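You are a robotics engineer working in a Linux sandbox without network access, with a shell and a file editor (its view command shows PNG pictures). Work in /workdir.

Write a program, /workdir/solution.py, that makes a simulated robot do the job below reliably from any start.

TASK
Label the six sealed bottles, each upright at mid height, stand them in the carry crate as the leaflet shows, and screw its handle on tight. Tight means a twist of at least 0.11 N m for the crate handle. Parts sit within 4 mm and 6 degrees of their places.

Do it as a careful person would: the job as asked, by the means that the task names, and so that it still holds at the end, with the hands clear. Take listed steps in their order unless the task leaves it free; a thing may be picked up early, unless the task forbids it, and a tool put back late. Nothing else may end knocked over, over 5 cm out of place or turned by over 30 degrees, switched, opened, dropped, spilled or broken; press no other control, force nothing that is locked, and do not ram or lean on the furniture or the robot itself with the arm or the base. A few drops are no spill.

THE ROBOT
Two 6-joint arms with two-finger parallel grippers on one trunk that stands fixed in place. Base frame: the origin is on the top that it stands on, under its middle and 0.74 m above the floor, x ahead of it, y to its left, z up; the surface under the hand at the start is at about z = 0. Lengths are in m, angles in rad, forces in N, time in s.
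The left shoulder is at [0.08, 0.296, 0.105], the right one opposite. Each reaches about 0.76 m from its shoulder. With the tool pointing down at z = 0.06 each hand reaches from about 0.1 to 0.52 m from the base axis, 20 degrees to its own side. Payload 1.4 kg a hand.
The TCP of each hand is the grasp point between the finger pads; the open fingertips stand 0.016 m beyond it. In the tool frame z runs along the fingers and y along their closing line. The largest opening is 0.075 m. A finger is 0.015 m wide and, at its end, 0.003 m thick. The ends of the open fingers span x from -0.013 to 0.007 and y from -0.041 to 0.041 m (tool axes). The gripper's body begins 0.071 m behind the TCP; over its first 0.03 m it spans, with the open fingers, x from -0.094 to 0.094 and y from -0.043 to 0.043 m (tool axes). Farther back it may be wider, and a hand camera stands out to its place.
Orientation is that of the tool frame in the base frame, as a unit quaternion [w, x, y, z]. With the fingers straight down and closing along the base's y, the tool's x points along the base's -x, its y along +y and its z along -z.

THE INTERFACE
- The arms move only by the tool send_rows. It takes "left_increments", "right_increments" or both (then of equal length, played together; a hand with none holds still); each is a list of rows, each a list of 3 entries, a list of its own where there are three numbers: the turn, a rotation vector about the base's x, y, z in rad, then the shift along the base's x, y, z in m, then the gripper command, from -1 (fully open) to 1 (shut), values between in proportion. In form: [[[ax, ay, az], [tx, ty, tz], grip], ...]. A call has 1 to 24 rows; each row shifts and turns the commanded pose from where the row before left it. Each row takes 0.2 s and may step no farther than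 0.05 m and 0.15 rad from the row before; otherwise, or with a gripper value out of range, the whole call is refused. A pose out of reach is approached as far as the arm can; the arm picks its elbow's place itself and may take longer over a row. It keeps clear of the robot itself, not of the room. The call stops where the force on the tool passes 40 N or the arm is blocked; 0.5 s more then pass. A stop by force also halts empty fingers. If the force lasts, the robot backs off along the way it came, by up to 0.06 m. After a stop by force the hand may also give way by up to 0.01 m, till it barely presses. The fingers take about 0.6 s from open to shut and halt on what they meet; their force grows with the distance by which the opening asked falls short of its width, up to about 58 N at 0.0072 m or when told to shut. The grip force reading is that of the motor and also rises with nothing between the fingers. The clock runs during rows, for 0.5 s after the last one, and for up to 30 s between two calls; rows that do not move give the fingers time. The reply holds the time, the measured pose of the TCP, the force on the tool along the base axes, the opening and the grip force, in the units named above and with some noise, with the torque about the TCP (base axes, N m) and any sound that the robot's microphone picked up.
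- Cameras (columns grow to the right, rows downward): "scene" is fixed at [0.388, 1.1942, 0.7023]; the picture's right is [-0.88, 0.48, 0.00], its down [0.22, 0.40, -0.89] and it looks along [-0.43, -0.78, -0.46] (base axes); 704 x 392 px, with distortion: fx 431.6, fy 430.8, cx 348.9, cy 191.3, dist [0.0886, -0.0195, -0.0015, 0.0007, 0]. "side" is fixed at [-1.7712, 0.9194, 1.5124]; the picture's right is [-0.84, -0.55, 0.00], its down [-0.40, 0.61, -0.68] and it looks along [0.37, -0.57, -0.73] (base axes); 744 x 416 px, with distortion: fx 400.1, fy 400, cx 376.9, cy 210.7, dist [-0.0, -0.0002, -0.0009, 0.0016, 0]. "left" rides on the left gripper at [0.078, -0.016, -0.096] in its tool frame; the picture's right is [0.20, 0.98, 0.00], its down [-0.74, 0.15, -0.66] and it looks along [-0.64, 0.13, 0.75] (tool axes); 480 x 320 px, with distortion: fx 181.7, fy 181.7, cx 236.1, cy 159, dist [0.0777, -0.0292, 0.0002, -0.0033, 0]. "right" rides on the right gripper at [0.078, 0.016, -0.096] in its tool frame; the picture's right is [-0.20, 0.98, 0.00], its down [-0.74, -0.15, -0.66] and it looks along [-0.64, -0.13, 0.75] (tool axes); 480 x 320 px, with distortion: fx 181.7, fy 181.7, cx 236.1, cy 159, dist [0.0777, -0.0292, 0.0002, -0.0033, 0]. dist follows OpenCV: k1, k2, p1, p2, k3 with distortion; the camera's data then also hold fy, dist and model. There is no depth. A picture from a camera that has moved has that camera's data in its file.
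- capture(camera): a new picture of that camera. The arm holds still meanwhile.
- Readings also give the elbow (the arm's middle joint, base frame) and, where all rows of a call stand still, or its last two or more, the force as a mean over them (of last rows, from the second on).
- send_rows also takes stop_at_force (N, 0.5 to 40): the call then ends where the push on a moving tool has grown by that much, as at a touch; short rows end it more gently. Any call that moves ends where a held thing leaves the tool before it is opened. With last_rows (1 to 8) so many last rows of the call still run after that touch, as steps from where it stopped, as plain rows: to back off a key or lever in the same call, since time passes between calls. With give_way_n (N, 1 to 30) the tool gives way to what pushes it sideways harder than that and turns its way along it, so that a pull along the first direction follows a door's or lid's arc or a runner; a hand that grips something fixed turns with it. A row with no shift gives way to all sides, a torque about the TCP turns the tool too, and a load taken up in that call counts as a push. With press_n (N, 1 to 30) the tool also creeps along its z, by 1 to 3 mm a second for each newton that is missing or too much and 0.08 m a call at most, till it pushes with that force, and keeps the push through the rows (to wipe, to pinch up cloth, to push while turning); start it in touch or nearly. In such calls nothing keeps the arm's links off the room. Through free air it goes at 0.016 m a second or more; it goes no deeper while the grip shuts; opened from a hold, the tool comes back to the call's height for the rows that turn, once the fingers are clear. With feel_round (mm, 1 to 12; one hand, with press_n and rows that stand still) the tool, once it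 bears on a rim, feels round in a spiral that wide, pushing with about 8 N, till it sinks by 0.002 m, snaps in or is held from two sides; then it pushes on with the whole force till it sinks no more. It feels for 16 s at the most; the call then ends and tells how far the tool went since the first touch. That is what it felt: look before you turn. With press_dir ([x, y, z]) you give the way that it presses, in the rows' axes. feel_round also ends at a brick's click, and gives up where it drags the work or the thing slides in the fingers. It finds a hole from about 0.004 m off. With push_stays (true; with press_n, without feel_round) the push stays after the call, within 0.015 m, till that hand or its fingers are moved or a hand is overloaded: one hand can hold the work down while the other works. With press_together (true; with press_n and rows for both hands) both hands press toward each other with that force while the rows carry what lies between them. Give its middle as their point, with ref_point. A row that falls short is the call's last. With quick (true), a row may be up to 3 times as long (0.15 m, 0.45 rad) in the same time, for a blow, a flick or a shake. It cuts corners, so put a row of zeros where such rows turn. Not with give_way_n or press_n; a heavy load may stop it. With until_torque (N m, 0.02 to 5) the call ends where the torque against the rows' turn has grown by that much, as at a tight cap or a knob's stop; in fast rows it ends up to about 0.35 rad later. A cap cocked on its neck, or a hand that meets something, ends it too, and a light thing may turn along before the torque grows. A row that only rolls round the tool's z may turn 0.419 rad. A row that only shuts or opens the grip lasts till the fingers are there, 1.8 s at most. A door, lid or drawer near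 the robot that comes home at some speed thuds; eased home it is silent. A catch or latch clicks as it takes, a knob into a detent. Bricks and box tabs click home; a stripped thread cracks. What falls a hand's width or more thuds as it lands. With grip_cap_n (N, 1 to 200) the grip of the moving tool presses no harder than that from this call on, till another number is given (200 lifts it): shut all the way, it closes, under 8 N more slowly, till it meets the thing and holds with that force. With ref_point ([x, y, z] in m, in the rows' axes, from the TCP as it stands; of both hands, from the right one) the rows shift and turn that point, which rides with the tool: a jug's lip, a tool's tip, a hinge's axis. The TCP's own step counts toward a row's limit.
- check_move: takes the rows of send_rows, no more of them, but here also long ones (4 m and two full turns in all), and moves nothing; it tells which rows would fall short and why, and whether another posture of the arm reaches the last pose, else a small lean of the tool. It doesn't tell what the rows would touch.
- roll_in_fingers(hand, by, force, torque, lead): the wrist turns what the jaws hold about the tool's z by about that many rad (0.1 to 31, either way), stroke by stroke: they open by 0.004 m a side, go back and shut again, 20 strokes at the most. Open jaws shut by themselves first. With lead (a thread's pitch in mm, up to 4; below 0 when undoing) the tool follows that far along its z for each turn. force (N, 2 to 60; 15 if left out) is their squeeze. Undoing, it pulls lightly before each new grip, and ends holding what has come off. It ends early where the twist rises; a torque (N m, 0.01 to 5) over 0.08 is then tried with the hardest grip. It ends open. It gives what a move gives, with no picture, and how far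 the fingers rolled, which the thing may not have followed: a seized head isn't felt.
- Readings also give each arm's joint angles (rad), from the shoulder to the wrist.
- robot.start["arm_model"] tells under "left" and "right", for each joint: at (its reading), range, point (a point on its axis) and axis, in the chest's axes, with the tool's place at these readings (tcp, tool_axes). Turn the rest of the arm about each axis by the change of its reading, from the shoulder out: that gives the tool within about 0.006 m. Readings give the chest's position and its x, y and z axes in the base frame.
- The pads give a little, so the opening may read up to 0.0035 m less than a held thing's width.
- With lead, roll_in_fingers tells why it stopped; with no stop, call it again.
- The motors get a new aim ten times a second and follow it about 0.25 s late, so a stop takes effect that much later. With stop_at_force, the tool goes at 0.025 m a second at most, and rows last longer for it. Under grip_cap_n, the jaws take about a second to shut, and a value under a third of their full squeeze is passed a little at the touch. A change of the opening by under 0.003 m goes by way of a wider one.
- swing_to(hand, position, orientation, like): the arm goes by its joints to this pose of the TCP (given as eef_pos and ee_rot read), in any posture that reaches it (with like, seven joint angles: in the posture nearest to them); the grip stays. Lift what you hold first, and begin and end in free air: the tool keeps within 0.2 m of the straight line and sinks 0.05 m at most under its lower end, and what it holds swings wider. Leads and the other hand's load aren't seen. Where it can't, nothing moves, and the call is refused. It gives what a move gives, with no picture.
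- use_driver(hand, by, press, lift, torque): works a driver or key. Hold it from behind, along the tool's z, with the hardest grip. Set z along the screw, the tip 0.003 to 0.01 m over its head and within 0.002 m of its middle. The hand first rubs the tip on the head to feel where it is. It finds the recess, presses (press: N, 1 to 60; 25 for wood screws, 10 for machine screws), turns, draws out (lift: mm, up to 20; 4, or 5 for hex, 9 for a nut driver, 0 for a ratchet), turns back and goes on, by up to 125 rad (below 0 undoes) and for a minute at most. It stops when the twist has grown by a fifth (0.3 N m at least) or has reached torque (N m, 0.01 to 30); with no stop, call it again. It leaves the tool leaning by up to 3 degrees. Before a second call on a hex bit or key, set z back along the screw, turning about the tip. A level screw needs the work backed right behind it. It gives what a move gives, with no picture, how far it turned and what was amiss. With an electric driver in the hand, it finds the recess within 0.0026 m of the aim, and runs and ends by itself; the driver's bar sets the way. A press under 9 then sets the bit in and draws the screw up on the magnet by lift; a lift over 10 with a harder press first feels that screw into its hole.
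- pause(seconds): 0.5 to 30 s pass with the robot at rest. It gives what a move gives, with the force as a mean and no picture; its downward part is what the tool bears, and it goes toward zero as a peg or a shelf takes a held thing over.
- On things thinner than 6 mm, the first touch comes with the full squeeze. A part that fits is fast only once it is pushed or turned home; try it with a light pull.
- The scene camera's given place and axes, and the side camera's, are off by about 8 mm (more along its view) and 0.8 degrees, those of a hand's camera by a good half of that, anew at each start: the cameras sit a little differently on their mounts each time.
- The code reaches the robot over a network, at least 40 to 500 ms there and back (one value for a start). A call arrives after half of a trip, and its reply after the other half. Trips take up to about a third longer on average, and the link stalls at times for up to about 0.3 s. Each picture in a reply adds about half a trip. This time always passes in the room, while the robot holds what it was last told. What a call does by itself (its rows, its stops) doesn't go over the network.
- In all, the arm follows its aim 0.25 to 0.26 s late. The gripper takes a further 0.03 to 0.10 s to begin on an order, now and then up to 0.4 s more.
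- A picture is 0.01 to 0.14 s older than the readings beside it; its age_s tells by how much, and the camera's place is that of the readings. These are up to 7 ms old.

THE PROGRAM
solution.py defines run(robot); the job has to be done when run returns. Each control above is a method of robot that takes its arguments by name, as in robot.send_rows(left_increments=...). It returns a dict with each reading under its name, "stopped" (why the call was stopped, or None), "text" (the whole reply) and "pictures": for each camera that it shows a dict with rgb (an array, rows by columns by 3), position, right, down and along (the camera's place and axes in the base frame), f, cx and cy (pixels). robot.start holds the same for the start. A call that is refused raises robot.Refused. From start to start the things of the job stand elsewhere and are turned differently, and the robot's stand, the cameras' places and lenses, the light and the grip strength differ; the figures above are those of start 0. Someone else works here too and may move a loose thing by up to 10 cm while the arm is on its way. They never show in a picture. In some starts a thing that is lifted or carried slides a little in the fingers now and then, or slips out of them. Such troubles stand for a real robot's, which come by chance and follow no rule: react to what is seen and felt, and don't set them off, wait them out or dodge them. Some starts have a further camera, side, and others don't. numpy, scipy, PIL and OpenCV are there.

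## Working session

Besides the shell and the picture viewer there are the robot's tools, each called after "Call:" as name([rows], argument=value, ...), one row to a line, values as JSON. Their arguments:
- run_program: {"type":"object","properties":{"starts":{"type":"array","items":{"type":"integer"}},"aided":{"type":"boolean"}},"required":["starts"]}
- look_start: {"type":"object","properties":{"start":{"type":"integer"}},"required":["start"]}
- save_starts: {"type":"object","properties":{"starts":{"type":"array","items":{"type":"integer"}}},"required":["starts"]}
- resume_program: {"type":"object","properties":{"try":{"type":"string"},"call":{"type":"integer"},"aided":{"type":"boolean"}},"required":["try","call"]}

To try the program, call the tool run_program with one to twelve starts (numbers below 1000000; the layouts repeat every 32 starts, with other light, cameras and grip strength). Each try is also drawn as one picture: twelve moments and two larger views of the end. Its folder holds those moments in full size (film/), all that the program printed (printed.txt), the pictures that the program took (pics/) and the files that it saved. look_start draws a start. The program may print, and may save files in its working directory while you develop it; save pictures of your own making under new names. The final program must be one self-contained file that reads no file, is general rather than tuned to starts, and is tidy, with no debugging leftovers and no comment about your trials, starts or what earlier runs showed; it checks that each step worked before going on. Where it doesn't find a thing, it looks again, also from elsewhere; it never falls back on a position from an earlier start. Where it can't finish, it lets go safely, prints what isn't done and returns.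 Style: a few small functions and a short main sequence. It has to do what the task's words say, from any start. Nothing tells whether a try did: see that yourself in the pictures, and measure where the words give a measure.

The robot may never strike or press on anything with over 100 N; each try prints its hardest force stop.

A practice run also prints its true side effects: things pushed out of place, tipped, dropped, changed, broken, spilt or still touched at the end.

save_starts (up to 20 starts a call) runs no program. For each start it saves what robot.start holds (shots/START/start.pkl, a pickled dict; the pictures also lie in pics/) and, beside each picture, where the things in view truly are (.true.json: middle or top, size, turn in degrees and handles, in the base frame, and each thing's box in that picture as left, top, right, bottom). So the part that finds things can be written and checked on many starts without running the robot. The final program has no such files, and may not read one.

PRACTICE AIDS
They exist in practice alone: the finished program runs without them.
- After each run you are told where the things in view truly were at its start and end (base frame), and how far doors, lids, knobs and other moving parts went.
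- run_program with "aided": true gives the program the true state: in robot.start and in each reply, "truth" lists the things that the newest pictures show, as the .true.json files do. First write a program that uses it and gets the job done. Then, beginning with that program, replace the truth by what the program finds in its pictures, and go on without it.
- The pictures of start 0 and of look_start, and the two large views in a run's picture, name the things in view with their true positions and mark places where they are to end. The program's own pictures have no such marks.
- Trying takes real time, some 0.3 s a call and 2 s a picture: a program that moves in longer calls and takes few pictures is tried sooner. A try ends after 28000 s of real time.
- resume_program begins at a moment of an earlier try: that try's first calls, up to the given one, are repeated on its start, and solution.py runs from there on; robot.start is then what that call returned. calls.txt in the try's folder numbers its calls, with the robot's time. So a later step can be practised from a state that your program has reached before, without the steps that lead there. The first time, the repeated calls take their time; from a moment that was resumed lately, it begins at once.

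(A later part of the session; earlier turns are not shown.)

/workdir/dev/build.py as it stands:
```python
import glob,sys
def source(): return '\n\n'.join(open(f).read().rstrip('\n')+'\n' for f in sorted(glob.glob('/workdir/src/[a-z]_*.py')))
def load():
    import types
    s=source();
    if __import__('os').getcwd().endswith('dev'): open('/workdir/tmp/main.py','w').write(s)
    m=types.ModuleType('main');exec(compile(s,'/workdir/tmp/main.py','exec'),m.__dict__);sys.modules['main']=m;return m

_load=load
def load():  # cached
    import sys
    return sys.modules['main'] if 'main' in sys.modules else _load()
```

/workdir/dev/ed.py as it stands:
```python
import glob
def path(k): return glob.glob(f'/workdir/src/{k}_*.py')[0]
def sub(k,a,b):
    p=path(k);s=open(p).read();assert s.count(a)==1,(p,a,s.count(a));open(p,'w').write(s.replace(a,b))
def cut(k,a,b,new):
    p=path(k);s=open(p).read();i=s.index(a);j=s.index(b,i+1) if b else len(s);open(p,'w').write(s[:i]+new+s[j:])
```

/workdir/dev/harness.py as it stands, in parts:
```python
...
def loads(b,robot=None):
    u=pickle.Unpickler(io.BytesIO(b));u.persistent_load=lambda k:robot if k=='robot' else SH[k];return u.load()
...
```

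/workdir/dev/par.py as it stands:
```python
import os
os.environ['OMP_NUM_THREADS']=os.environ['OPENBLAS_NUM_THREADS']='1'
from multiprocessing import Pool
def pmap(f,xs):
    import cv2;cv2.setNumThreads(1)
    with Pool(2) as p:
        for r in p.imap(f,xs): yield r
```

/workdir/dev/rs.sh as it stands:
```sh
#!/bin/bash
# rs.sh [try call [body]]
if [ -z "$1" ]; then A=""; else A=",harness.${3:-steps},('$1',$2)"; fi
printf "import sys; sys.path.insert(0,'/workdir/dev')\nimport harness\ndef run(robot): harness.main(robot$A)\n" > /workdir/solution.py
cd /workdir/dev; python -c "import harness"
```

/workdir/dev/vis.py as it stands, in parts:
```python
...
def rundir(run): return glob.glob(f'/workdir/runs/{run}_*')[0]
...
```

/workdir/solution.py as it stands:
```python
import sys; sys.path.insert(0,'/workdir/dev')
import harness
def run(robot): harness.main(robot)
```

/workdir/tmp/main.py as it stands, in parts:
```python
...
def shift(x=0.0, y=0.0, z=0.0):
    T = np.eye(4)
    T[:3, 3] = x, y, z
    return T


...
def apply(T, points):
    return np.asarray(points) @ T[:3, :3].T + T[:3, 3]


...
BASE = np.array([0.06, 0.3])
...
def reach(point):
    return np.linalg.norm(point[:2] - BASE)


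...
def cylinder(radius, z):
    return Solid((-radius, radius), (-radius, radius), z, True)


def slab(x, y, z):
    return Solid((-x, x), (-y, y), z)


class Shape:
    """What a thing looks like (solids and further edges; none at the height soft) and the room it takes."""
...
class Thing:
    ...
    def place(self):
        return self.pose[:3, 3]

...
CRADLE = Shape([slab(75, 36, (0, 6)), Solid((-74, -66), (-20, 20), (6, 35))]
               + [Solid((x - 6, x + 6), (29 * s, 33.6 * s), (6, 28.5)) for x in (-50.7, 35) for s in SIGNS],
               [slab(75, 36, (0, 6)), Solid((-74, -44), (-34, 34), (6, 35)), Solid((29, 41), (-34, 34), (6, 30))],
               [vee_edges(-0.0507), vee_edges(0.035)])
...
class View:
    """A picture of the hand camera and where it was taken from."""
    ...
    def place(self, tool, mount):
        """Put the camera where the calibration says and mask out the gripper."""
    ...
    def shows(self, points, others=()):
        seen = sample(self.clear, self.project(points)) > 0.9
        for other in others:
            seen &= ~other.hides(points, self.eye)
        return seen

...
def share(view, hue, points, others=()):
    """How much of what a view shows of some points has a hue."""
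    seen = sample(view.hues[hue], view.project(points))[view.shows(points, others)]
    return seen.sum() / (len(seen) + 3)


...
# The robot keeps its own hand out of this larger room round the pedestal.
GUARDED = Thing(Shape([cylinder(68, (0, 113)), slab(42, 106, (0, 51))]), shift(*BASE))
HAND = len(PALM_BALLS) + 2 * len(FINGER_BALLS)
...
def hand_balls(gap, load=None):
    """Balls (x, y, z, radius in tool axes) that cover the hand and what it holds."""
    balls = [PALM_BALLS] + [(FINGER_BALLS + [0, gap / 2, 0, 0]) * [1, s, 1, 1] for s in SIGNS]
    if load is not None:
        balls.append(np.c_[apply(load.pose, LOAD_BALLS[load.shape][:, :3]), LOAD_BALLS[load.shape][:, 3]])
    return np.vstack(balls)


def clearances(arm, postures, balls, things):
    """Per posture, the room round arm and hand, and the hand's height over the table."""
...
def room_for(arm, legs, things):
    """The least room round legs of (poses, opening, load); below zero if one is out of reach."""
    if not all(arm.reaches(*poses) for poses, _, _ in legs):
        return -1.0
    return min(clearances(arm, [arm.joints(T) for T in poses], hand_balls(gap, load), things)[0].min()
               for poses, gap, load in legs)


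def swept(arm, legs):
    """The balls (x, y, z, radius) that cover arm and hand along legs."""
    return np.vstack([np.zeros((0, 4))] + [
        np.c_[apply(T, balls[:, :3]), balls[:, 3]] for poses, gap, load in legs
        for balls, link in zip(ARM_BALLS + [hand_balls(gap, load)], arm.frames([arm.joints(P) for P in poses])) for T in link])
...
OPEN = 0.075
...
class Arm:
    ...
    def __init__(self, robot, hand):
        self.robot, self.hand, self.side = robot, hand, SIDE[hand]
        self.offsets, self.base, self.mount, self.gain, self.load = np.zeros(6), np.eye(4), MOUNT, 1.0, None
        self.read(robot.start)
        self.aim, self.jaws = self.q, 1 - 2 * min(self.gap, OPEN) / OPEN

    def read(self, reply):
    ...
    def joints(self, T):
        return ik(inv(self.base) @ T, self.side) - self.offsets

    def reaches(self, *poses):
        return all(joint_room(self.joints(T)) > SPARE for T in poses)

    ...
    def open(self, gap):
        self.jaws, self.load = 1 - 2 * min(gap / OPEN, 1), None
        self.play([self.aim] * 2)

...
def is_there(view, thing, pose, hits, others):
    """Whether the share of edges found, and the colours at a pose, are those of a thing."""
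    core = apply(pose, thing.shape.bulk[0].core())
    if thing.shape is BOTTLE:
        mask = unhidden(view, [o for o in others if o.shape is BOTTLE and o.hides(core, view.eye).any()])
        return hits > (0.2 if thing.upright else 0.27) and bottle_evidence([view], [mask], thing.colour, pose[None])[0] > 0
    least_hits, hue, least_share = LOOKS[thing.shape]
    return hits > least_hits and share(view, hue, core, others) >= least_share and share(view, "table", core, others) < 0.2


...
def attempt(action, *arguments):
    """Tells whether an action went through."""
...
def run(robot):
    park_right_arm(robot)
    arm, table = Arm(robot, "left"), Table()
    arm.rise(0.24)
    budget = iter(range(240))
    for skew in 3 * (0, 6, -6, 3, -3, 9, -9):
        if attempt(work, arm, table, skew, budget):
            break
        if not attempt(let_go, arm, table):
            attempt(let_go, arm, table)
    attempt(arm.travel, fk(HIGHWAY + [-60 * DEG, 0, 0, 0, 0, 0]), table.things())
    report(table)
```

```bash
cd /workdir; cat src/b_shapes.py; cat dev/st.py
```

```text
# ------------------------------------------------------------------ shapes

def patch(x, y):
    """Points that fill a level rectangle given by its spans in mm."""
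    return MM * np.array([[u, v, 0] for u in np.arange(x[0], x[1] + 1, 4) for v in np.arange(y[0], y[1] + 1, 4)])


def stroke(a, b, spacing=0.005):
    """Points along an edge, each followed by the edge's direction."""
    a, b = np.array(a, float), np.array(b, float)
    n = max(2, int(np.linalg.norm(b - a) / spacing))
    return np.c_[a + np.outer((np.arange(n) + 0.5) / n, b - a), np.tile(unit(b - a), (n, 1))]


def ring(radius, z, n=32):
    a = np.arange(n) * 2 * np.pi / n
    return np.c_[radius * np.cos(a), radius * np.sin(a), z + 0 * a, -np.sin(a), np.cos(a), 0 * a]


def carried(T, edges):
    return np.c_[apply(T, edges[:, :3]), edges[:, 3:] @ T[:3, :3].T]


class Solid:
    """A box, or a cylinder round the z axis, given by its spans in mm."""

    def __init__(self, x, y, z, is_round=False):
        self.low, self.high = np.sort([x, y, z]).T * MM
        self.is_round = is_round
        corners = [np.where(c, self.high, self.low) for c in np.ndindex(2, 2, 2)]
        self.box = np.vstack([stroke(a, b) for a, b in combinations(corners, 2)
                              if (a != b).sum() == 1 and np.linalg.norm(a - b) > 0.005])

    def edges(self, eye):
        if not self.is_round:
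            return self.box
        r, (z0, z1) = self.high[0], (self.low[2], self.high[2])
        spread = np.arccos(min(1, r / np.hypot(*eye[:2])))
        flanks = [r * np.array([np.cos(a), np.sin(a)]) for a in heading(eye) + np.array([spread, -spread])]
        return np.vstack([ring(r, z0), ring(r, z1)] + [stroke([*f, z0], [*f, z1], 0.004) for f in flanks])

    def hull(self):
        """Points round the solid, a little outside it."""
        low, high = self.low - MM, self.high + MM
        if self.is_round:
            return np.vstack([ring(high[0], z)[:, :3] for z in (low[2], high[2])])
        return np.array([np.where(corner, high, low) for corner in np.ndindex(2, 2, 2)])

    def core(self):
        """Points well inside the outline, from wherever it is seen."""
        steps = np.array(list(np.ndindex(5, 5, 5))) / 2 - 1
        return (self.high + self.low) / 2 + steps * (self.high - self.low) * (0.25 if self.is_round else 0.45)

    def hides(self, points, eye, grow):
        d = eye - points + 1e-9
        a, b = (self.low - grow - points) / d, (self.high + grow - points) / d
        near, far = np.minimum(a, b).max(1), np.maximum(a, b).min(1)
        if self.is_round:
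            p, d = points[:, :2], d[:, :2]
            t = -(p * d).sum(1) / (d * d).sum(1)
            inside = (self.high[0] + grow) ** 2 - ((p + t[:, None] * d) ** 2).sum(1)
            half = np.sqrt(np.maximum(inside, 0) / (d * d).sum(1))
            near, far = np.maximum(near, t - half), np.minimum(far, t + half)
        return np.minimum(far, 1) > np.maximum(near, 0)

    def distance(self, points):
        out = abs(points - (self.low + self.high) / 2) - (self.high - self.low) / 2
        if self.is_round:
            out = np.stack([np.hypot(points[..., 0], points[..., 1]) - self.high[0], out[..., 2]], -1)
        return np.linalg.norm(np.maximum(out, 0), axis=-1) + np.minimum(out.max(-1), 0)


def cylinder(radius, z):
    return Solid((-radius, radius), (-radius, radius), z, True)


def slab(x, y, z):
    return Solid((-x, x), (-y, y), z)


class Shape:
    """What a thing looks like (solids and further edges; none at the height soft) and the room it takes."""

    def __init__(self, solids, bulk=None, lines=(), soft=None):
        self.solids, self.bulk, self.lines, self.soft = solids, bulk or solids, list(lines), soft
        self.hulls = [s.hull() for s in self.bulk if not 0 < s.high[2] < 0.013]
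        self.middle = (np.min([s.low for s in self.bulk], 0) + np.max([s.high for s in self.bulk], 0)) / 2

    def edges(self, eye):
        edges = np.vstack([s.edges(eye) for s in self.solids] + self.lines)
        hidden = [s.hides(edges[:, :3], eye, -0.0001) for s in self.solids]
        return edges[~np.any(hidden + [edges[:, 2] == self.soft], 0)]


class Thing:
    def __init__(self, shape, pose, colour=None):
        self.shape, self.pose, self.colour = shape, pose, colour
        self.labelled = self.spin_known = self.confirmed = False

    @property
    def middle(self):
        return apply(self.pose, self.shape.middle)

    @property
    def upright(self):
        return self.pose[2, 2] > (0.97 if self.shape is BOTTLE else 0.7)

    @property
    def place(self):
        return self.pose[:3, 3]

    def point(self, x=0.0, y=0.0, z=0.0):
        return apply(self.pose, [x, y, z])

    def distance(self, points):
        local = apply(inv(self.pose), points)
        return np.min([s.distance(local) for s in self.shape.bulk], 0)

    def hides(self, points, eye):
        back = inv(self.pose)
        return np.any([s.hides(apply(back, points), apply(back, eye), 0.002) for s in self.shape.bulk], 0)


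def label_edges():
    """A label is a shell round the y axis with the bottle's radius; its crown is the origin."""
    a = np.linspace(-0.76, 0.76, 12)
    arc = np.c_[0.0252 * np.sin(a), 0 * a, 0.0252 * (np.cos(a) - 1), np.cos(a), 0 * a, -np.sin(a)]
    half = np.vstack([carried(shift(y=-0.02), arc), stroke([0.0185, -0.02, -0.008], [0.0185, 0.02, -0.008], 0.003)])
    return np.vstack([half, carried(turn(2, np.pi), half)])


def vee_edges(x):
    return np.vstack([stroke([u, 0, 0.0067], [u, y, 0.0285]) for u in (x - 0.006, x + 0.006) for y in (-0.029, 0.029)])


SIGNS = (1, -1)
CAP_HEIGHT, FILLED, LABEL_HEIGHT, BAR = 0.149, 0.112, 0.076, 0.147
SLOTS = [shift(x, y, 0.046) for x in (-0.033, 0.033) for y in (-0.055, 0, 0.055)]
RAIL_PLACES = [shift(x, y, 0.046) for x in (-0.033, 0.033) for y in np.arange(-0.074, 0.075, 0.002)]
CELLS = [on_table(x, 0.035 * s, s * np.pi / 2) @ shift(z=0.003) for s in SIGNS for x in (-0.056, 0, 0.056)]
BOTTLE = Shape([cylinder(23.6, (2, 115)), cylinder(16.35, (137.4, 156.8))], [cylinder(25, (0, 128)), cylinder(17, (128, 157))],
               soft=115 * MM)
BOTTLE.hulls = [np.vstack([ring(r * MM, z * MM)[:, :3] for r, z in rings])
                for rings in ([(26, 0), (26, 120), (16, 135)], [(18, 135), (18, 158)])]
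CLOSE_EDGES = np.vstack([stroke([0.0237, -0.009, 0.025], [0.0237, 0.009, 0.025], 0.0013),
                         ring(0.01635, 0.1374, 90), ring(0.01635, 0.1568, 90)])
LABEL = Shape([], [slab(19, 20, (-8, 0))], [label_edges()])
RAILS = [Solid((29 * s, 37 * s), (-81.5, 81.5), (8, 44.5)) for s in SIGNS]
RACK = Shape([slab(60, 88.5, (0, 8))] + RAILS, [slab(60, 88.5, (0, 12))] + RAILS)
CRADLE = Shape([slab(75, 36, (0, 6)), Solid((-74, -66), (-20, 20), (6, 35))]
               + [Solid((x - 6, x + 6), (29 * s, 33.6 * s), (6, 28.5)) for x in (-50.7, 35) for s in SIGNS],
               [slab(75, 36, (0, 6)), Solid((-74, -44), (-34, 34), (6, 35)), Solid((29, 41), (-34, 34), (6, 30))],
               [vee_edges(-0.0507), vee_edges(0.035)])
CRATE = Shape([slab(85, 64, (0, 3)), slab(83, 8, (3, 45)), cylinder(4, (45, 62))]
              + [Solid((82.5 * s, 86.3 * s), (-65.7, 65.7), (3, 45)) for s in SIGNS]
              + [Solid((-86.3, 86.3), (62 * s, 65.7 * s), (3, 45)) for s in SIGNS]
              + [Solid((27 * s, 29 * s), (-62, 62), (3, 45)) for s in SIGNS],
              [slab(86.3, 65.7, (0, 45)), cylinder(4, (45, 62))])
HANDLE = Shape([slab(29, 7.5, (138, 156)), cylinder(6.5, (0, 138))])
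STAND = Shape([cylinder(30, (0, 9)), cylinder(18, (9, 40))])
from show import *
from harness import *
import pickle
def state(run,s,call):
    d=rundir(run,s);L=pickle.load(open(d+'/rec.pkl','rb'));st=pickle.load(open(d+'/states.pkl','rb'))[0]
    k=max(k for k in st if k<=call);arm,table=harness.loads(st[k]);r=next(L[j][2] for j in range(call,0,-1) if "left_ee_rot" in L[j][2])
    arm.read(r);arm.aim=arm.q;return arm,table,r,L
if __name__=='__main__':
  arm,table,r,L=state(47,'64018',150)
  print(arm.q/DEG,r['left_elbow'],[1000*f[:3,3] for f in arm.frames(arm.q)],np.arccos(-arm.pose[2,2])/DEG,arm.pose[:3,2].round(2),r['text'][:400])
  arm,table,r,L=state(47,'64012',502)
  for t in table.things():
    c=clearances(arm,[arm.q],hand_balls(.048),[t])[0][0]
    if c<.03: print(NAME[t.shape],1000*t.middle,1000*c)
  print([(t['name'],t['centre'],t['yaw']) for t in L[498][2]['truth'] if 'handle' in t['name']], heading(table.handle.pose[:3,0])/DEG)
```

```bash
cd /workdir/dev; cat > /tmp/e1.py <<'E'
from ed import *
sub('e','''GUARDED = Thing(Shape([cylinder(68, (0, 113)), slab(42, 106, (0, 51))]), shift(*BASE))''','''GUARDED = Thing(Shape([cylinder(68, (0, 125)), slab(42, 106, (0, 51))]), shift(*BASE))''')
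sub('e','''    """The least room round legs of (poses, opening, load); below zero if one is out of reach."""
    if not all(arm.reaches(*poses) for poses, _, _ in legs):
        return -1.0
    return min(clearances(arm, [arm.joints(T) for T in poses], hand_balls(gap, load), things)[0].min()
               for poses, gap, load in legs)
''','''    """The least room round legs of (poses, opening, load); below zero if one is out of reach.

    Postures in which setbacks have come more than once count as cramped, so that other ways are tried.
    """
    if not all(arm.reaches(*poses) for poses, _, _ in legs):
        return -1.0
    postures = [np.array([arm.joints(T) for T in poses]) for poses, _, _ in legs]
    room = min(clearances(arm, q, hand_balls(gap, load), things)[0].min() for q, (_, gap, load) in zip(postures, legs))
    failures = sum(abs(np.vstack(postures) - q).max(1).min() < 0.08 for q in arm.failures)
    return min(room, 0.004 + 0.002 / failures) if failures > 1 else room
''')
sub('e','''        self.aim, self.jaws = self.q, 1 - 2 * min(self.gap, OPEN) / OPEN
''','''        self.aim, self.jaws, self.failures = self.q, 1 - 2 * min(self.gap, OPEN) / OPEN, []
''')
sub('m','''            break
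        if not attempt(let_go''','''            break
        arm.failures.append(arm.aim)
        if not attempt(let_go''')
sub('f','''    core = apply(pose, thing.shape.bulk[0].core())
''','''    core = apply(pose, np.vstack([solid.core() for solid in (CRADLE.solids[:2] if thing.shape is CRADLE else thing.shape.bulk[:1])]))
''')
E
PYTHONPATH=. python /tmp/e1.py; cat show.py | head -30; cat > /tmp/t1.py <<'E'
from show import *
from harness import *
import harness,pickle,glob
for run,s in [(48,'96004'),(48,'64002'),(48,'64013'),(48,'64020'),(45,'400030'),(45,'400005'),(47,'64003')]:
  d=rundir(run,s);L=pickle.load(open(d+'/rec.pkl','rb'));notes=pickle.load(open(d+'/states.pkl','rb'))[1];st=pickle.load(open(d+'/states.pkl','rb'))[0]
  for k,kind,b in notes:
    if kind!='fit': continue
    shape,pose,move,parts,others,tool,vp=harness.loads(b)
    if shape is not CRADLE or L[k][0]!='capture' or len(others)<8: continue
    arm,table=harness.loads(st[max(j for j in st if j<=k)])
    r=next(L[j][2] for j in range(k,0,-1) if "left_finger_gap" in L[j][2])
    v=View(L[k][2]['pictures']['left'],r['left_finger_gap'],arm.gain);v.place(tool,arm.mount)
    O=[Thing(*o) for o in others];out=[]
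    for dp in (np.eye(4),shift(.05),shift(0,.06)):
      for S in (CRADLE.solids[:1],CRADLE.solids[:2]):
        core=apply(dp@move@pose,np.vstack([x.core() for x in S]));out.append('%d %.2f %.2f'%(v.shows(core,O).sum(),share(v,'wood',core,O),share(v,'table',core,O)))
    print(run,s,k,' | '.join(out))
E
PYTHONPATH=$PYTHONPATH:. python /tmp/t1.py
```

```text
"""show.py run start call... : overlay of fitted edges (magenta=prior, green=fit)"""
import harness,sys,build
build.load=lambda:harness.M
from dv import *
def fits(run,s=None):
    d=rundir(run,s);L=pickle.load(open(d+'/rec.pkl','rb'));st,notes,base=pickle.load(open(d+'/states.pkl','rb'))
    C={c['k']+base:c for c in captures(L)}
    return C,[(n,harness.loads(b)) for n,k,b in notes if k=='fit'],st
def mkview(c,tool,pose):
    v=View(c['pic'],c['gap']);v.place(tool,inv(tool)@pose);return v
if __name__=='__main__':
    run=int(sys.argv[1]);C,F,st=fits(run,None if sys.argv[2]=='-' else sys.argv[2]);ims=[]
    sc=float(os.environ.get('SC',1.6))
    for call in map(int,sys.argv[3:]):
        f=[x for n,x in F if n==call]
        if f:
            shape,pose,move,parts,others,tool,cam=f[0];v=mkview(C[call],tool,cam);O=[harness.Thing(s,p) for s,p in others];parts=parts or [(shape,np.eye(4))]
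            im=overlay(v,[carried(P,model_edges(v,parts,P,O)) for P in (pose,move@pose)][0 if os.environ.get('PR') else 1:],sc,cols=((255,0,255),(0,255,0))[0 if os.environ.get('PR') else 1:])
        else:
            im=C[call]['pic']['rgb'];im=cv2.resize(im,(int(480*sc),int(320*sc)))[::-1,::-1]
        ims.append(txt(im,call))
    sheet(ims,2 if len(ims)>1 else 1,'/workdir/tmp/a.png')
48 96004 102 35 0.84 0.00 | 38 0.85 0.00 | 5 0.00 0.62 | 20 0.00 0.87 | 30 0.91 0.00 | 30 0.91 0.00
48 96004 172 6 0.11 0.00 | 25 0.71 0.00 | 27 0.07 0.67 | 143 0.02 0.89 | 20 0.42 0.00 | 20 0.42 0.00
48 96004 231 5 0.16 0.00 | 19 0.68 0.00 | 24 0.00 0.70 | 136 0.02 0.85 | 20 0.32 0.00 | 20 0.32 0.00
48 96004 292 20 0.32 0.00 | 116 0.54 0.00 | 29 0.00 0.59 | 154 0.00 0.79 | 5 0.62 0.00 | 5 0.62 0.00
48 96004 354 7 0.20 0.00 | 27 0.73 0.00 | 20 0.00 0.65 | 136 0.01 0.87 | 20 0.52 0.00 | 20 0.52 0.00
48 96004 415 8 0.30 0.00 | 29 0.76 0.00 | 28 0.10 0.65 | 145 0.03 0.86 | 20 0.22 0.00 | 20 0.22 0.00
48 64002 52 25 0.89 0.00 | 25 0.89 0.00 | 15 0.00 0.83 | 72 0.00 0.96 | 22 0.88 0.00 | 22 0.88 0.00
48 64013 51 25 0.89 0.00 | 25 0.89 0.00 | 30 0.00 0.91 | 113 0.00 0.97 | 18 0.85 0.00 | 18 0.85 0.00
48 64020 53 55 0.87 0.00 | 110 0.93 0.00 | 5 0.00 0.62 | 14 0.00 0.82 | 40 0.81 0.00 | 40 0.81 0.00
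45 400030 70 40 0.85 0.00 | 40 0.85 0.00 | 0 0.00 0.00 | 0 0.00 0.00 | 20 0.87 0.00 | 20 0.87 0.00
45 400030 129 40 0.85 0.00 | 40 0.85 0.00 | 0 0.00 0.00 | 0 0.00 0.00 | 20 0.87 0.00 | 20 0.87 0.00
45 400030 238 40 0.86 0.00 | 40 0.86 0.00 | 0 0.00 0.00 | 0 0.00 0.00 | 20 0.87 0.00 | 20 0.87 0.00
45 400030 298 40 0.78 0.00 | 40 0.78 0.00 | 0 0.00 0.00 | 0 0.00 0.00 | 20 0.87 0.00 | 20 0.87 0.00
45 400030 357 40 0.79 0.00 | 40 0.79 0.00 | 0 0.00 0.00 | 0 0.00 0.00 | 20 0.87 0.00 | 20 0.87 0.00
45 400030 418 40 0.89 0.00 | 40 0.89 0.00 | 0 0.00 0.00 | 0 0.00 0.00 | 20 0.87 0.00 | 20 0.87 0.00
45 400005 51 20 0.72 0.00 | 20 0.72 0.00 | 11 0.00 0.56 | 56 0.00 0.88 | 10 0.77 0.00 | 10 0.77 0.00
45 400005 162 20 0.69 0.00 | 20 0.69 0.00 | 19 0.00 0.75 | 78 0.00 0.91 | 10 0.77 0.00 | 10 0.77 0.00
45 400005 225 30 0.81 0.00 | 30 0.81 0.00 | 11 0.00 0.57 | 51 0.00 0.89 | 20 0.87 0.00 | 20 0.87 0.00
45 400005 286 20 0.68 0.00 | 20 0.68 0.00 | 10 0.00 0.77 | 60 0.00 0.91 | 10 0.77 0.00 | 10 0.77 0.00
47 64003 51 30 0.91 0.00 | 30 0.91 0.00 | 14 0.00 0.82 | 49 0.00 0.94 | 20 0.87 0.00 | 20 0.87 0.00
47 64003 260 45 0.52 0.00 | 45 0.52 0.00 | 0 0.00 0.00 | 0 0.00 0.00 | 35 0.39 0.00 | 35 0.39 0.00
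47 64003 352 50 0.56 0.00 | 50 0.56 0.00 | 0 0.00 0.00 | 0 0.00 0.00 | 35 0.29 0.00 | 35 0.29 0.00
```

```bash
cd /workdir/dev; timeout 100 python dry.py 2 4 10 31 2>&1 | tail -4; bash rs.sh; cp -r ../src ../src_bak_049
```

```text
 2 shoved 0  AttributeError("'Fake' object has no attribute 'failures'") @labelling_step>shove_needed>room>choose>room_for:898 0s
 4 shoved 0  AttributeError("'Fake' object has no attribute 'failures'") @labelling_step>shove_needed>room>choose>room_for:898 0s
10 shoved 0  AttributeError("'Fake' object has no attribute 'failures'") @labelling_step>shove_needed>room>choose>room_for:898 0s
31 shoved 0  AttributeError("'Fake' object has no attribute 'failures'") @labelling_step>shove_needed>room>choose>room_for:898 0s
```

Call:
run_program(starts=[400002,400004,400010,400011,400013,400014], aided=true)

```text
start 400002: the program ran to its end; ended at 1652 s after 728 calls; force stops 0; side effects: none; picture: runs/049_start400002/film.png
truly, at the start (base frame, m): carry crate middle [0.424, 0.429, 0.031], turned -88.0 degrees; sealed bottle middle [0.231, 0.654, 0.079], turned -73.0 degrees; sticky label middle [0.25, 0.194, 0.042], turned -167.0 degrees; sealed bottle middle [0.28, 0.528, 0.079], turned 116.0 degrees; sticky label middle [0.261, 0.14, 0.042], turned -167.0 degrees; sealed bottle middle [0.38, 0.591, 0.079], turned 113.0 degrees; sealed bottle middle [0.214, 0.74, 0.079], turned -69.0 degrees; sticky label middle [0.314, 0.208, 0.042], turned -167.0 degrees; sealed bottle middle [0.33, 0.683, 0.079], turned 175.0 degrees; sticky label middle [0.326, 0.154, 0.042], turned -167.0 degrees; sealed bottle middle [0.454, 0.705, 0.079], turned -146.0 degrees; sticky label middle [0.338, 0.101, 0.042], turned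 -167.0 degrees; crate handle middle [0.436, 0.175, 0.088], turned -123.0 degrees; drip tray middle [0.428, -0.315, 0.011], turned -90.0 degrees; stand base middle [0.318, -0.315, 0.111], turned -90.0 degrees; funnel rail middle [0.509, -0.315, 0.018], turned -90.0 degrees
truly, at the end (base frame, m): carry crate middle [0.424, 0.429, 0.031], turned -89.0 degrees; sealed bottle middle [0.389, 0.484, 0.083], turned -141.0 degrees; sticky label middle [0.368, 0.485, 0.079], turned -95.0 degrees; sealed bottle middle [0.392, 0.372, 0.083], turned 54.0 degrees; sealed bottle middle [0.391, 0.429, 0.083], turned 74.0 degrees; sealed bottle middle [0.46, 0.43, 0.083], turned 42.0 degrees; sticky label middle [0.371, 0.374, 0.08], turned -97.0 degrees; sealed bottle middle [0.461, 0.375, 0.083], turned -50.0 degrees; sticky label middle [0.369, 0.429, 0.079], turned -90.0 degrees; sealed bottle middle [0.458, 0.486, 0.083], turned -10.0 degrees; crate handle middle [0.424, 0.429, 0.126], turned -74.0 degrees; stand base middle [0.318, -0.315, 0.111], turned -90.0 degrees; bottle cradle middle [0.253, 0.391, 0.018], turned -92.0 degrees; drip tray middle [0.428, -0.315, 0.011], turned -90.0 degrees; spacer middle [0.223, -0.175, 0.025], turned -90.0 degrees; filling funnel middle [0.26, -0.103, 0.041], turned -90.0 degrees
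728 done
ran to the end at call 728 t 1652.1

start 400004: the program ran to its end; ended at 1264 s after 653 calls; force stops 0; side effects: none; picture: runs/049_start400004/film.png
truly, at the start (base frame, m): carry crate middle [0.398, 0.387, 0.031], turned -113.0 degrees; sealed bottle middle [0.255, 0.53, 0.079], turned -98.0 degrees; sticky label middle [0.225, 0.174, 0.042], turned -158.0 degrees; sealed bottle middle [0.378, 0.564, 0.079], turned -40.0 degrees; sticky label middle [0.245, 0.123, 0.042], turned -158.0 degrees; sealed bottle middle [0.514, 0.609, 0.079], turned -9.0 degrees; sticky label middle [0.266, 0.072, 0.042], turned -158.0 degrees; sealed bottle middle [0.14, 0.531, 0.079], turned -146.0 degrees; sticky label middle [0.286, 0.199, 0.042], turned -158.0 degrees; sealed bottle middle [0.273, 0.706, 0.079], turned 0.0 degrees; sticky label middle [0.306, 0.148, 0.042], turned -158.0 degrees; sealed bottle middle [0.458, 0.694, 0.079], turned 93.0 degrees; sticky label middle [0.327, 0.097, 0.042], turned -158.0 degrees; crate handle middle [0.451, 0.201, 0.088], turned -80.0 degrees; drip tray middle [0.428, -0.315, 0.011], turned -90.0 degrees; stand base middle [0.318, -0.315, 0.111], turned -90.0 degrees
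truly, at the end (base frame, m): carry crate middle [0.398, 0.387, 0.031], turned -113.0 degrees; sealed bottle middle [0.143, 0.128, 0.025], turned -173.0 degrees; sticky label middle [0.128, 0.123, 0.039], turned 7.0 degrees; sealed bottle middle [0.227, 0.531, 0.079], turned 159.0 degrees; sealed bottle middle [0.39, 0.453, 0.083], turned -72.0 degrees; sticky label middle [0.473, 0.417, 0.08], turned 69.0 degrees; sealed bottle middle [0.432, 0.374, 0.083], turned -68.0 degrees; sticky label middle [0.451, 0.364, 0.079], turned 64.0 degrees; sealed bottle middle [0.019, 0.514, 0.079], turned 126.0 degrees; sticky label middle [0.238, 0.55, 0.076], turned 147.0 degrees; sealed bottle middle [0.453, 0.425, 0.083], turned -152.0 degrees; crate handle middle [0.451, 0.201, 0.088], turned -80.0 degrees; bottle cradle middle [0.255, 0.385, 0.018], turned -92.0 degrees; stand base middle [0.318, -0.315, 0.111], turned -90.0 degrees; drip tray middle [0.428, -0.315, 0.011], turned -90.0 degrees; spacer middle [0.223, -0.175, 0.025], turned -90.0 degrees
133 setback: stopped in row 3 (left hand): the held thing left the tool; the commanded pose is now the measured one
196 setback: stopped in row 6 (left hand): the held thing left the tool; the commanded pose is now the measured one
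551 setback: stopped in row 16 (left hand): the held thing left the tool; the commanded pose is now the measured one
651 setback: a label is out of sight
Enough('setbacks') call 651 run:2588>attempt:2559>b_letgo:75

start 400010: the program ran to its end; ended at 1623 s after 736 calls; force stops 0; side effects: none; picture: runs/049_start400010/film.png
truly, at the start (base frame, m): carry crate middle [0.417, 0.342, 0.031], turned -18.0 degrees; sealed bottle middle [0.256, 0.543, 0.079], turned -91.0 degrees; sticky label middle [0.273, 0.194, 0.042], turned 170.0 degrees; sealed bottle middle [0.334, 0.525, 0.079], turned -37.0 degrees; sticky label middle [0.263, 0.14, 0.042], turned 170.0 degrees; sealed bottle middle [0.465, 0.535, 0.079], turned -110.0 degrees; sticky label middle [0.253, 0.086, 0.042], turned 170.0 degrees; sealed bottle middle [0.105, 0.516, 0.079], turned 25.0 degrees; sticky label middle [0.338, 0.182, 0.042], turned 170.0 degrees; sealed bottle middle [0.277, 0.651, 0.079], turned -79.0 degrees; sticky label middle [0.328, 0.128, 0.042], turned 170.0 degrees; sealed bottle middle [0.491, 0.704, 0.079], turned 77.0 degrees; sticky label middle [0.318, 0.074, 0.042], turned 170.0 degrees; crate handle middle [0.471, 0.167, 0.088], turned -106.0 degrees; drip tray middle [0.428, -0.315, 0.011], turned -90.0 degrees; stand base middle [0.318, -0.315, 0.111], turned -90.0 degrees
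truly, at the end (base frame, m): carry crate middle [0.417, 0.342, 0.031], turned -18.0 degrees; sealed bottle middle [0.461, 0.291, 0.083], turned -61.0 degrees; sticky label middle [0.383, 0.413, 0.08], turned 163.0 degrees; sealed bottle middle [0.409, 0.31, 0.083], turned -5.0 degrees; sticky label middle [0.403, 0.289, 0.079], turned -15.0 degrees; sealed bottle middle [0.226, 0.523, 0.079], turned -90.0 degrees; sticky label middle [0.289, 0.38, 0.012], turned -4.0 degrees; sealed bottle middle [0.377, 0.393, 0.083], turned -148.0 degrees; sticky label middle [0.455, 0.27, 0.079], turned -16.0 degrees; sealed bottle middle [0.43, 0.375, 0.083], turned 123.0 degrees; sticky label middle [0.436, 0.396, 0.079], turned 165.0 degrees; sealed bottle middle [0.483, 0.358, 0.083], turned -72.0 degrees; sticky label middle [0.489, 0.379, 0.079], turned 163.0 degrees; bottle cradle middle [0.257, 0.385, 0.018], turned -91.0 degrees; stand base middle [0.318, -0.315, 0.111], turned -90.0 degrees; drip tray middle [0.428, -0.315, 0.011], turned -90.0 degrees
347 setback: stopped in row 10 (left hand): the held thing left the tool; the commanded pose is now the measured one
595 setback: a thing is not where it was
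656 setback: stopped in row 7 (left hand): the held thing left the tool; the commanded pose is now the measured one
734 setback: a label is out of sight
Enough('setbacks') call 734 run:2588>attempt:2559>b_letgo:75

start 400011: the program ran to its end; ended at 1247 s after 547 calls; force stops 0; side effects: none; picture: runs/049_start400011/film.png
truly, at the start (base frame, m): carry crate middle [0.361, 0.284, 0.031], turned -70.0 degrees; sealed bottle middle [0.136, 0.438, 0.079], turned 14.0 degrees; sticky label middle [0.166, 0.105, 0.042], turned -174.0 degrees; sealed bottle middle [0.278, 0.452, 0.079], turned -78.0 degrees; sticky label middle [0.171, 0.05, 0.042], turned -174.0 degrees; sealed bottle middle [0.389, 0.529, 0.079], turned 68.0 degrees; sticky label middle [0.176, -0.005, 0.042], turned -174.0 degrees; sealed bottle middle [0.149, 0.58, 0.079], turned 74.0 degrees; sticky label middle [0.231, 0.111, 0.042], turned -174.0 degrees; sealed bottle middle [0.302, 0.572, 0.079], turned 109.0 degrees; sticky label middle [0.237, 0.056, 0.042], turned -174.0 degrees; sealed bottle middle [0.441, 0.62, 0.079], turned -11.0 degrees; sticky label middle [0.242, 0.002, 0.042], turned -174.0 degrees; crate handle middle [0.345, 0.058, 0.088], turned -82.0 degrees; filling funnel middle [0.386, -0.203, 0.041], turned -90.0 degrees; filling funnel middle [0.298, -0.203, 0.041], turned -90.0 degrees
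truly, at the end (base frame, m): carry crate middle [0.361, 0.284, 0.031], turned -70.0 degrees; sealed bottle middle [0.223, 0.524, 0.079], turned 22.0 degrees; sticky label middle [0.255, 0.432, 0.078], turned -72.0 degrees; sticky label middle [0.016, 0.511, 0.073], turned -76.0 degrees; sealed bottle middle [0.136, 0.474, 0.079], turned 100.0 degrees; sticky label middle [0.423, 0.573, 0.004], turned -144.0 degrees; sealed bottle middle [0.112, 0.573, 0.079], turned 10.0 degrees; sticky label middle [0.215, 0.504, 0.075], turned -21.0 degrees; sealed bottle middle [0.037, 0.516, 0.079], turned 86.0 degrees; sticky label middle [0.09, 0.574, 0.076], turned -92.0 degrees; sealed bottle middle [0.203, 0.312, 0.043], turned 171.0 degrees; sticky label middle [0.135, 0.453, 0.075], turned -3.0 degrees; crate handle middle [0.345, 0.058, 0.088], turned -82.0 degrees; stand base middle [0.269, -0.415, 0.111], turned -90.0 degrees; thumb nut middle [0.173, -0.332, 0.008], turned 90.0 degrees; bottle cradle middle [0.205, 0.323, 0.018], turned -99.0 degrees
240 setback: stopped in row 7 (left hand): the held thing left the tool; the commanded pose is now the measured one
435 setback: stopped in row 6 (left hand): the held thing left the tool; the commanded pose is now the measured one
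500 setback: a place is out of reach
545 setback: a place is out of reach
Enough('setbacks') call 545 run:2588>attempt:2559>b_letgo:75

start 400013: the program ran to its end; ended at 1666 s after 746 calls; force stops 0; side effects: none; picture: runs/049_start400013/film.png
truly, at the start (base frame, m): carry crate middle [0.364, 0.097, 0.031], turned 91.0 degrees; sealed bottle middle [0.159, 0.336, 0.079], turned -168.0 degrees; sticky label middle [0.152, -0.015, 0.042], turned 169.0 degrees; sealed bottle middle [0.237, 0.374, 0.079], turned 102.0 degrees; sticky label middle [0.142, -0.069, 0.042], turned 169.0 degrees; sealed bottle middle [0.336, 0.321, 0.079], turned 35.0 degrees; sticky label middle [0.131, -0.123, 0.042], turned 169.0 degrees; sealed bottle middle [0.182, 0.471, 0.079], turned -160.0 degrees; sticky label middle [0.217, -0.027, 0.042], turned 169.0 degrees; sealed bottle middle [0.277, 0.478, 0.079], turned 148.0 degrees; sticky label middle [0.207, -0.081, 0.042], turned 169.0 degrees; sealed bottle middle [0.366, 0.431, 0.079], turned -101.0 degrees; sticky label middle [0.196, -0.135, 0.042], turned 169.0 degrees; crate handle middle [0.321, -0.074, 0.088], turned -100.0 degrees; filling funnel middle [0.386, -0.353, 0.041], turned -90.0 degrees; funnel lid middle [0.386, -0.263, 0.013], turned -90.0 degrees
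truly, at the end (base frame, m): carry crate middle [0.366, 0.096, 0.031], turned 90.0 degrees; sealed bottle middle [0.334, 0.04, 0.083], turned -175.0 degrees; sticky label middle [0.312, 0.042, 0.077], turned -98.0 degrees; sealed bottle middle [0.333, 0.095, 0.083], turned 78.0 degrees; sticky label middle [0.423, 0.15, 0.081], turned 87.0 degrees; sealed bottle middle [0.332, 0.152, 0.083], turned 38.0 degrees; sticky label middle [0.424, 0.095, 0.079], turned 89.0 degrees; sealed bottle middle [0.402, 0.151, 0.083], turned -27.0 degrees; sticky label middle [0.312, 0.097, 0.078], turned -93.0 degrees; sealed bottle middle [0.402, 0.095, 0.083], turned -79.0 degrees; sticky label middle [0.311, 0.151, 0.08], turned -88.0 degrees; sealed bottle middle [0.402, 0.039, 0.083], turned 61.0 degrees; sticky label middle [0.424, 0.038, 0.078], turned 88.0 degrees; crate handle middle [0.366, 0.096, 0.126], turned -56.0 degrees; filling funnel middle [0.21, -0.353, 0.041], turned -90.0 degrees; filling funnel middle [0.298, -0.353, 0.041], turned -90.0 degrees
746 done
ran to the end at call 746 t 1665.7

start 400014: the program ran to its end; ended at 2004 s after 927 calls; force stops 0; side effects: none; picture: runs/049_start400014/film.png
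truly, at the start (base frame, m): carry crate middle [0.425, 0.356, 0.031], turned -85.0 degrees; sealed bottle middle [0.158, 0.563, 0.079], turned 134.0 degrees; sticky label middle [0.225, 0.231, 0.042], turned 174.0 degrees; sealed bottle middle [0.28, 0.528, 0.079], turned -159.0 degrees; sticky label middle [0.219, 0.176, 0.042], turned 174.0 degrees; sealed bottle middle [0.44, 0.591, 0.079], turned 118.0 degrees; sticky label middle [0.212, 0.122, 0.042], turned 174.0 degrees; sealed bottle middle [0.245, 0.635, 0.079], turned -175.0 degrees; sticky label middle [0.29, 0.224, 0.042], turned 174.0 degrees; sealed bottle middle [0.286, 0.718, 0.079], turned 17.0 degrees; sticky label middle [0.284, 0.169, 0.042], turned 174.0 degrees; sealed bottle middle [0.47, 0.701, 0.079], turned 145.0 degrees; sticky label middle [0.278, 0.114, 0.042], turned 174.0 degrees; crate handle middle [0.379, 0.17, 0.088], turned -64.0 degrees; drip tray middle [0.428, -0.315, 0.011], turned -90.0 degrees; stand base middle [0.318, -0.315, 0.111], turned -90.0 degrees
truly, at the end (base frame, m): carry crate middle [0.424, 0.356, 0.031], turned -86.0 degrees; sealed bottle middle [0.387, 0.41, 0.083], turned 67.0 degrees; sticky label middle [0.365, 0.409, 0.079], turned -86.0 degrees; sealed bottle middle [0.395, 0.299, 0.083], turned 180.0 degrees; sticky label middle [0.485, 0.306, 0.079], turned 98.0 degrees; sealed bottle middle [0.388, 0.354, 0.083], turned 89.0 degrees; sealed bottle middle [0.463, 0.303, 0.083], turned -51.0 degrees; sticky label middle [0.374, 0.297, 0.078], turned -83.0 degrees; sealed bottle middle [0.455, 0.415, 0.083], turned 142.0 degrees; sticky label middle [0.476, 0.417, 0.079], turned 95.0 degrees; sealed bottle middle [0.459, 0.36, 0.083],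 turned -72.0 degrees; sticky label middle [0.48, 0.363, 0.079], turned 99.0 degrees; crate handle middle [0.424, 0.356, 0.126], turned 8.0 degrees; stand base middle [0.318, -0.315, 0.111], turned -90.0 degrees; bottle cradle middle [0.255, 0.384, 0.018], turned -92.0 degrees; thumb nut middle [0.223, -0.232, 0.008], turned 90.0 degrees
98 setback: stopped in row 20 (left hand): the held thing left the tool; the commanded pose is now the measured one
149 setback: stopped in row 8 (left hand): the held thing left the tool; the commanded pose is now the measured one
225 setback: a label is out of sight
927 done
ran to the end at call 927 t 2004.4
```

```bash
cd /workdir; sed -i 's/^class Fake(\(.*\)):/class Fake(\1):\n    failures=[]/' dev/dry.py; grep -n "class Fake" -A3 dev/dry.py; for s in 400004 400010 400011 400014; do echo == $s; grep -v "share\|views 19\|fit label views\|settle\|offsets\| fit \| load \|sink" runs/049_start$s/log.txt | cut -c1-220 | grep -B3 -A9 "PRINT setback"; done
```

```text
20:class Fake(Arm):
21-    failures=[]
22-    def __init__(s,table):
23-        s.side=1;s.offsets=np.zeros(6);s.base=np.eye(4);s.mount=MOUNT;s.load=None;s.q=s.aim=ik(tool_pose(polar(0,.28,.34),0,42*DEG));s.gap=.075;s.jaws=-1;s.rows=0;s.table=table;s.moment=s.force=0;s.looks=0
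== 400004
   129 gap 37.0 > 37.0
[129 t232] set_label r 0.21 az 22
   133 STOP stopped in row 3 (left hand): the held thing left the tool; the commanded pose is now the measured one 
   133 PRINT setback: stopped in row 3 (left hand): the held thing left the tool; the commanded pose is now the measured one
[133 t239] let_go
[136 t244] survey
   176 label None true height 74.5 spin err -111.9 radial 236.0
   176 label 74.7 true height 74.5 spin err -2.3 radial 21.9
   176 label None true height 74.5 spin err -142.8 radial 342.6
   176 label 74.6 true height 74.5 spin err 6.5 radial 21.0
   slots 4 hints [] True
   LABELS [([252, 385, 64], 1, 179.0), ([185, 487, 75], 90, 66.0)]
[176 t284] press_label r 0.21 az 23
--
   192 gap 31.9 > 31.8
[194 t348] stand_down r 0.21 az 22
   196 STOP stopped in row 6 (left hand): the held thing left the tool; the commanded pose is now the measured one 
   196 PRINT setback: stopped in row 6 (left hand): the held thing left the tool; the commanded pose is now the measured one
[196 t356] let_go
[199 t360] survey
   238 label None true height 74.5 spin err -158.3 radial 207.8
   238 label None true height 74.5 spin err -159.7 radial 350.9
   238 label None true height 74.5 spin err -111.9 radial 236.0
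   238 label 74.3 true height 74.5 spin err -2.4 radial 21.9
   238 label None true height 74.5 spin err -142.8 radial 342.6
   238 label 74.8 true height 75.3 spin err 1.5 radial 20.9
   slots 4 hints [] False
--
   550 gap 32.1 > 32.1
[550 t1066] put_in_crate
   551 STOP stopped in row 16 (left hand): the held thing left the tool; the commanded pose is now the measured one 
   551 PRINT setback: stopped in row 16 (left hand): the held thing left the tool; the commanded pose is now the measured one
[551 t1070] let_go
[554 t1074] survey
   593 label None true height 75.6 spin err -87.3 radial 21.1
   593 label 75.1 true height 72.5 spin err -0.7 radial 21.1
   593 label None true height 74.5 spin err -100.8 radial 21.4
   593 label 74.8 true height 75.4 spin err 0.6 radial 20.9
   slots 0 hints [] False
   LABELS [([128, 123, 39], 48, 7.0), ([40, 516, 73], 90, 94.0), ([473, 417, 80], 90, 69.0), ([451, 364, 79], 90, 64.0), ([79, 569, 24], 90, -68.0), ([7, 570, 75], 90, -11.0)]
[593 t1111] pick_up
--
   640 gap 32.4 > 31.9
[642 t1245] stand_down r 0.21 az 18
   651 label None true height 75.5 spin err -95.1 radial 22.0
   651 PRINT setback: a label is out of sight
== 400010
   343 gap 32.0 > 31.9
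[345 t758] stand_down r 0.21 az 21
   347 STOP stopped in row 10 (left hand): the held thing left the tool; the commanded pose is now the measured one 
   347 PRINT setback: stopped in row 10 (left hand): the held thing left the tool; the commanded pose is now the measured one
[347 t768] let_go
[350 t773] survey
   390 label None true height 14.5 spin err 177.7 radial 352.3
   390 label 76.2 true height 76.5 spin err -1.0 radial 22.0
   390 label None true height 76.3 spin err 62.1 radial 21.4
   390 label None true height 74.5 spin err 160.7 radial 21.2
   390 label 76.4 true height 74.5 spin err 2.5 radial 21.5
   390 label 75.9 true height 74.5 spin err 2.7 radial 21.9
   slots 1 hints [] False
--
   581 lower_in True
[584 t1302] carry_level
   592 gap 48.8 > 48.8
   595 PRINT setback: a thing is not where it was
[595 t1332] let_go
[597 t1336] put_back
[607 t1362] survey
   647 label None true height 75.8 spin err 62.0 radial 21.3
   slots 0 hints [] False
   LABELS [([383, 413, 80], 90, 163.0), ([403, 289, 79], 90, -15.0), ([142, 717, 15], 115, 82.0), ([455, 270, 79], 90, -16.0), ([436, 396, 79], 90, 165.0), ([489, 379, 79], 90, 163.0)]
[647 t1415] carry_level
   655 gap 48.8 > 48.8
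   656 STOP stopped in row 7 (left hand): the held thing left the tool; the commanded pose is now the measured one 
   656 PRINT setback: stopped in row 7 (left hand): the held thing left the tool; the commanded pose is now the measured one
[656 t1456] let_go
[659 t1461] survey
   699 label None true height 76.3 spin err 74.0 radial 21.8
   slots 0 hints [] False
   LABELS [([383, 413, 80], 90, 163.0), ([403, 289, 79], 90, -15.0), ([150, 713, 19], 105, 84.0), ([455, 270, 79], 90, -16.0), ([436, 396, 79], 90, 165.0), ([489, 379, 79], 90, 163.0)]
[699 t1510] carry_level
   708 gap 48.8 > 48.8
[716 t1580] raise_up
   723 gap 32.6 > 32.4
[725 t1600] stand_down r 0.21 az 19
   734 label None true height 11.5 spin err 158.8 radial 156.3
   734 PRINT setback: a label is out of sight
== 400011
   239 gap 31.7 > 31.7
[239 t538] lay_in_cradle r 0.37 az 49
   240 STOP stopped in row 7 (left hand): the held thing left the tool; the commanded pose is now the measured one 
   240 PRINT setback: stopped in row 7 (left hand): the held thing left the tool; the commanded pose is now the measured one
[240 t540] let_go
[243 t546] survey
   282 label None true height 75.5 spin err 177.4 radial 22.0
   282 label None true height 77.5 spin err -144.1 radial 165.4
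   282 label None true height 74.5 spin err -152.8 radial 254.0
   282 label None true height 74.5 spin err -139.2 radial 116.3
   282 label 75.3 true height 77.5 spin err -0.1 radial 21.8
   282 label 73.1 true height 74.5 spin err 1.6 radial 21.5
   slots 3 hints [] False
--
   434 gap 36.9 > 36.9
[434 t993] set_label r 0.14 az 4
   435 STOP stopped in row 6 (left hand): the held thing left the tool; the commanded pose is now the measured one 
   435 PRINT setback: stopped in row 6 (left hand): the held thing left the tool; the commanded pose is now the measured one
[435 t995] let_go
[438 t1000] survey
   477 label None true height -48.3 spin err 137.7 radial 47.3
   477 label None true height 72.5 spin err -166.6 radial 21.6
   477 label None true height 75.5 spin err -2.2 radial 22.0
   477 label 74.3 true height 77.5 spin err -1.7 radial 21.8
   477 label 72.0 true height 74.5 spin err -0.0 radial 21.5
   477 label 72.5 true height 74.5 spin err 0.2 radial 21.0
   477 label None true height -48.3 spin err 137.7 radial 47.3
--
   pinched cover 3.1 over 0.0 room 0.0
[498 t1145] inspect_hint
   500 read [419.2 571.5   0. ] (array([421.5, 573.9,   6.8]), 179, 36) [([0.423, 0.573, 0.004], 180, -144.0)]
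   500 PRINT setback: a place is out of reach
[500 t1146] let_go
[503 t1153] survey
   543 label None true height 72.5 spin err -166.6 radial 21.6
   543 label None true height -48.4 spin err 137.8 radial 47.3
   543 label None true height 75.5 spin err -2.2 radial 22.0
   543 label 75.5 true height 77.5 spin err -0.5 radial 21.8
   543 label 71.6 true height 74.5 spin err 0.7 radial 21.0
   543 label 72.0 true height 74.5 spin err 0.9 radial 21.5
   543 label None true height -48.4 spin err 137.8 radial 47.3
--
   LABELS [([255, 432, 78], 90, -72.0), ([16, 511, 73], 90, -76.0), ([423, 573, 4], 180, -144.0), ([215, 504, 75], 90, -21.0), ([90, 574, 76], 90, -92.0), ([135, 453, 75], 90, -3.0)]
[543 t1208] inspect_hint
   545 read [416. 576.   0.] (array([422. , 573.9,   6.2]), 179, 36) [([0.423, 0.573, 0.004], 180, -144.0)]
   545 PRINT setback: a place is out of reach
== 400014
   95 gap 31.9 > 31.6
[97 t167] stand_down r 0.21 az 24
   98 STOP stopped in row 20 (left hand): the held thing left the tool; the commanded pose is now the measured one 
   98 PRINT setback: stopped in row 20 (left hand): the held thing left the tool; the commanded pose is now the measured one
[98 t172] let_go
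[101 t177] survey
   140 label None true height 44.5 spin err -70.6 radial 57.2
   140 label None true height 44.5 spin err -147.9 radial 171.2
   140 label 76.0 true height 74.6 spin err 7.0 radial 20.6
   slots 5 hints [] False
   LABELS [([295, 500, 45], 15, 91.0)]
[140 t214] pick_up
   148 gap 31.5 > 31.5
[148 t258] lay_in_cradle r 0.34 az 48
   149 STOP stopped in row 8 (left hand): the held thing left the tool; the commanded pose is now the measured one 
   149 PRINT setback: stopped in row 8 (left hand): the held thing left the tool; the commanded pose is now the measured one
[149 t260] let_go
[152 t264] survey
   191 label None true height 45.5 spin err -148.2 radial 170.7
   191 label None true height 45.5 spin err -61.2 radial 68.5
   191 label 75.6 true height 74.6 spin err 5.2 radial 21.6
   slots 5 hints [] False
   LABELS [([295, 501, 46], 12, 91.0)]
[191 t301] carry_level
   199 gap 48.7 > 48.7
--
   214 gap 31.8 > 32.0
[216 t387] stand_down r 0.21 az 21
   225 label None true height 74.5 spin err 168.4 radial 21.9
   225 PRINT setback: a label is out of sight
[225 t407] let_go
[228 t411] survey
   268 label None true height 74.5 spin err -169.5 radial 71.2
   268 label None true height 74.5 spin err -170.2 radial 251.7
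   268 label 73.9 true height 74.5 spin err -0.2 radial 21.9
   slots 5 hints [] False
   LABELS [([192, 548, 75], 90, 65.0)]
[268 t453] pick_up
   275 gap 32.1 > 32.1
```

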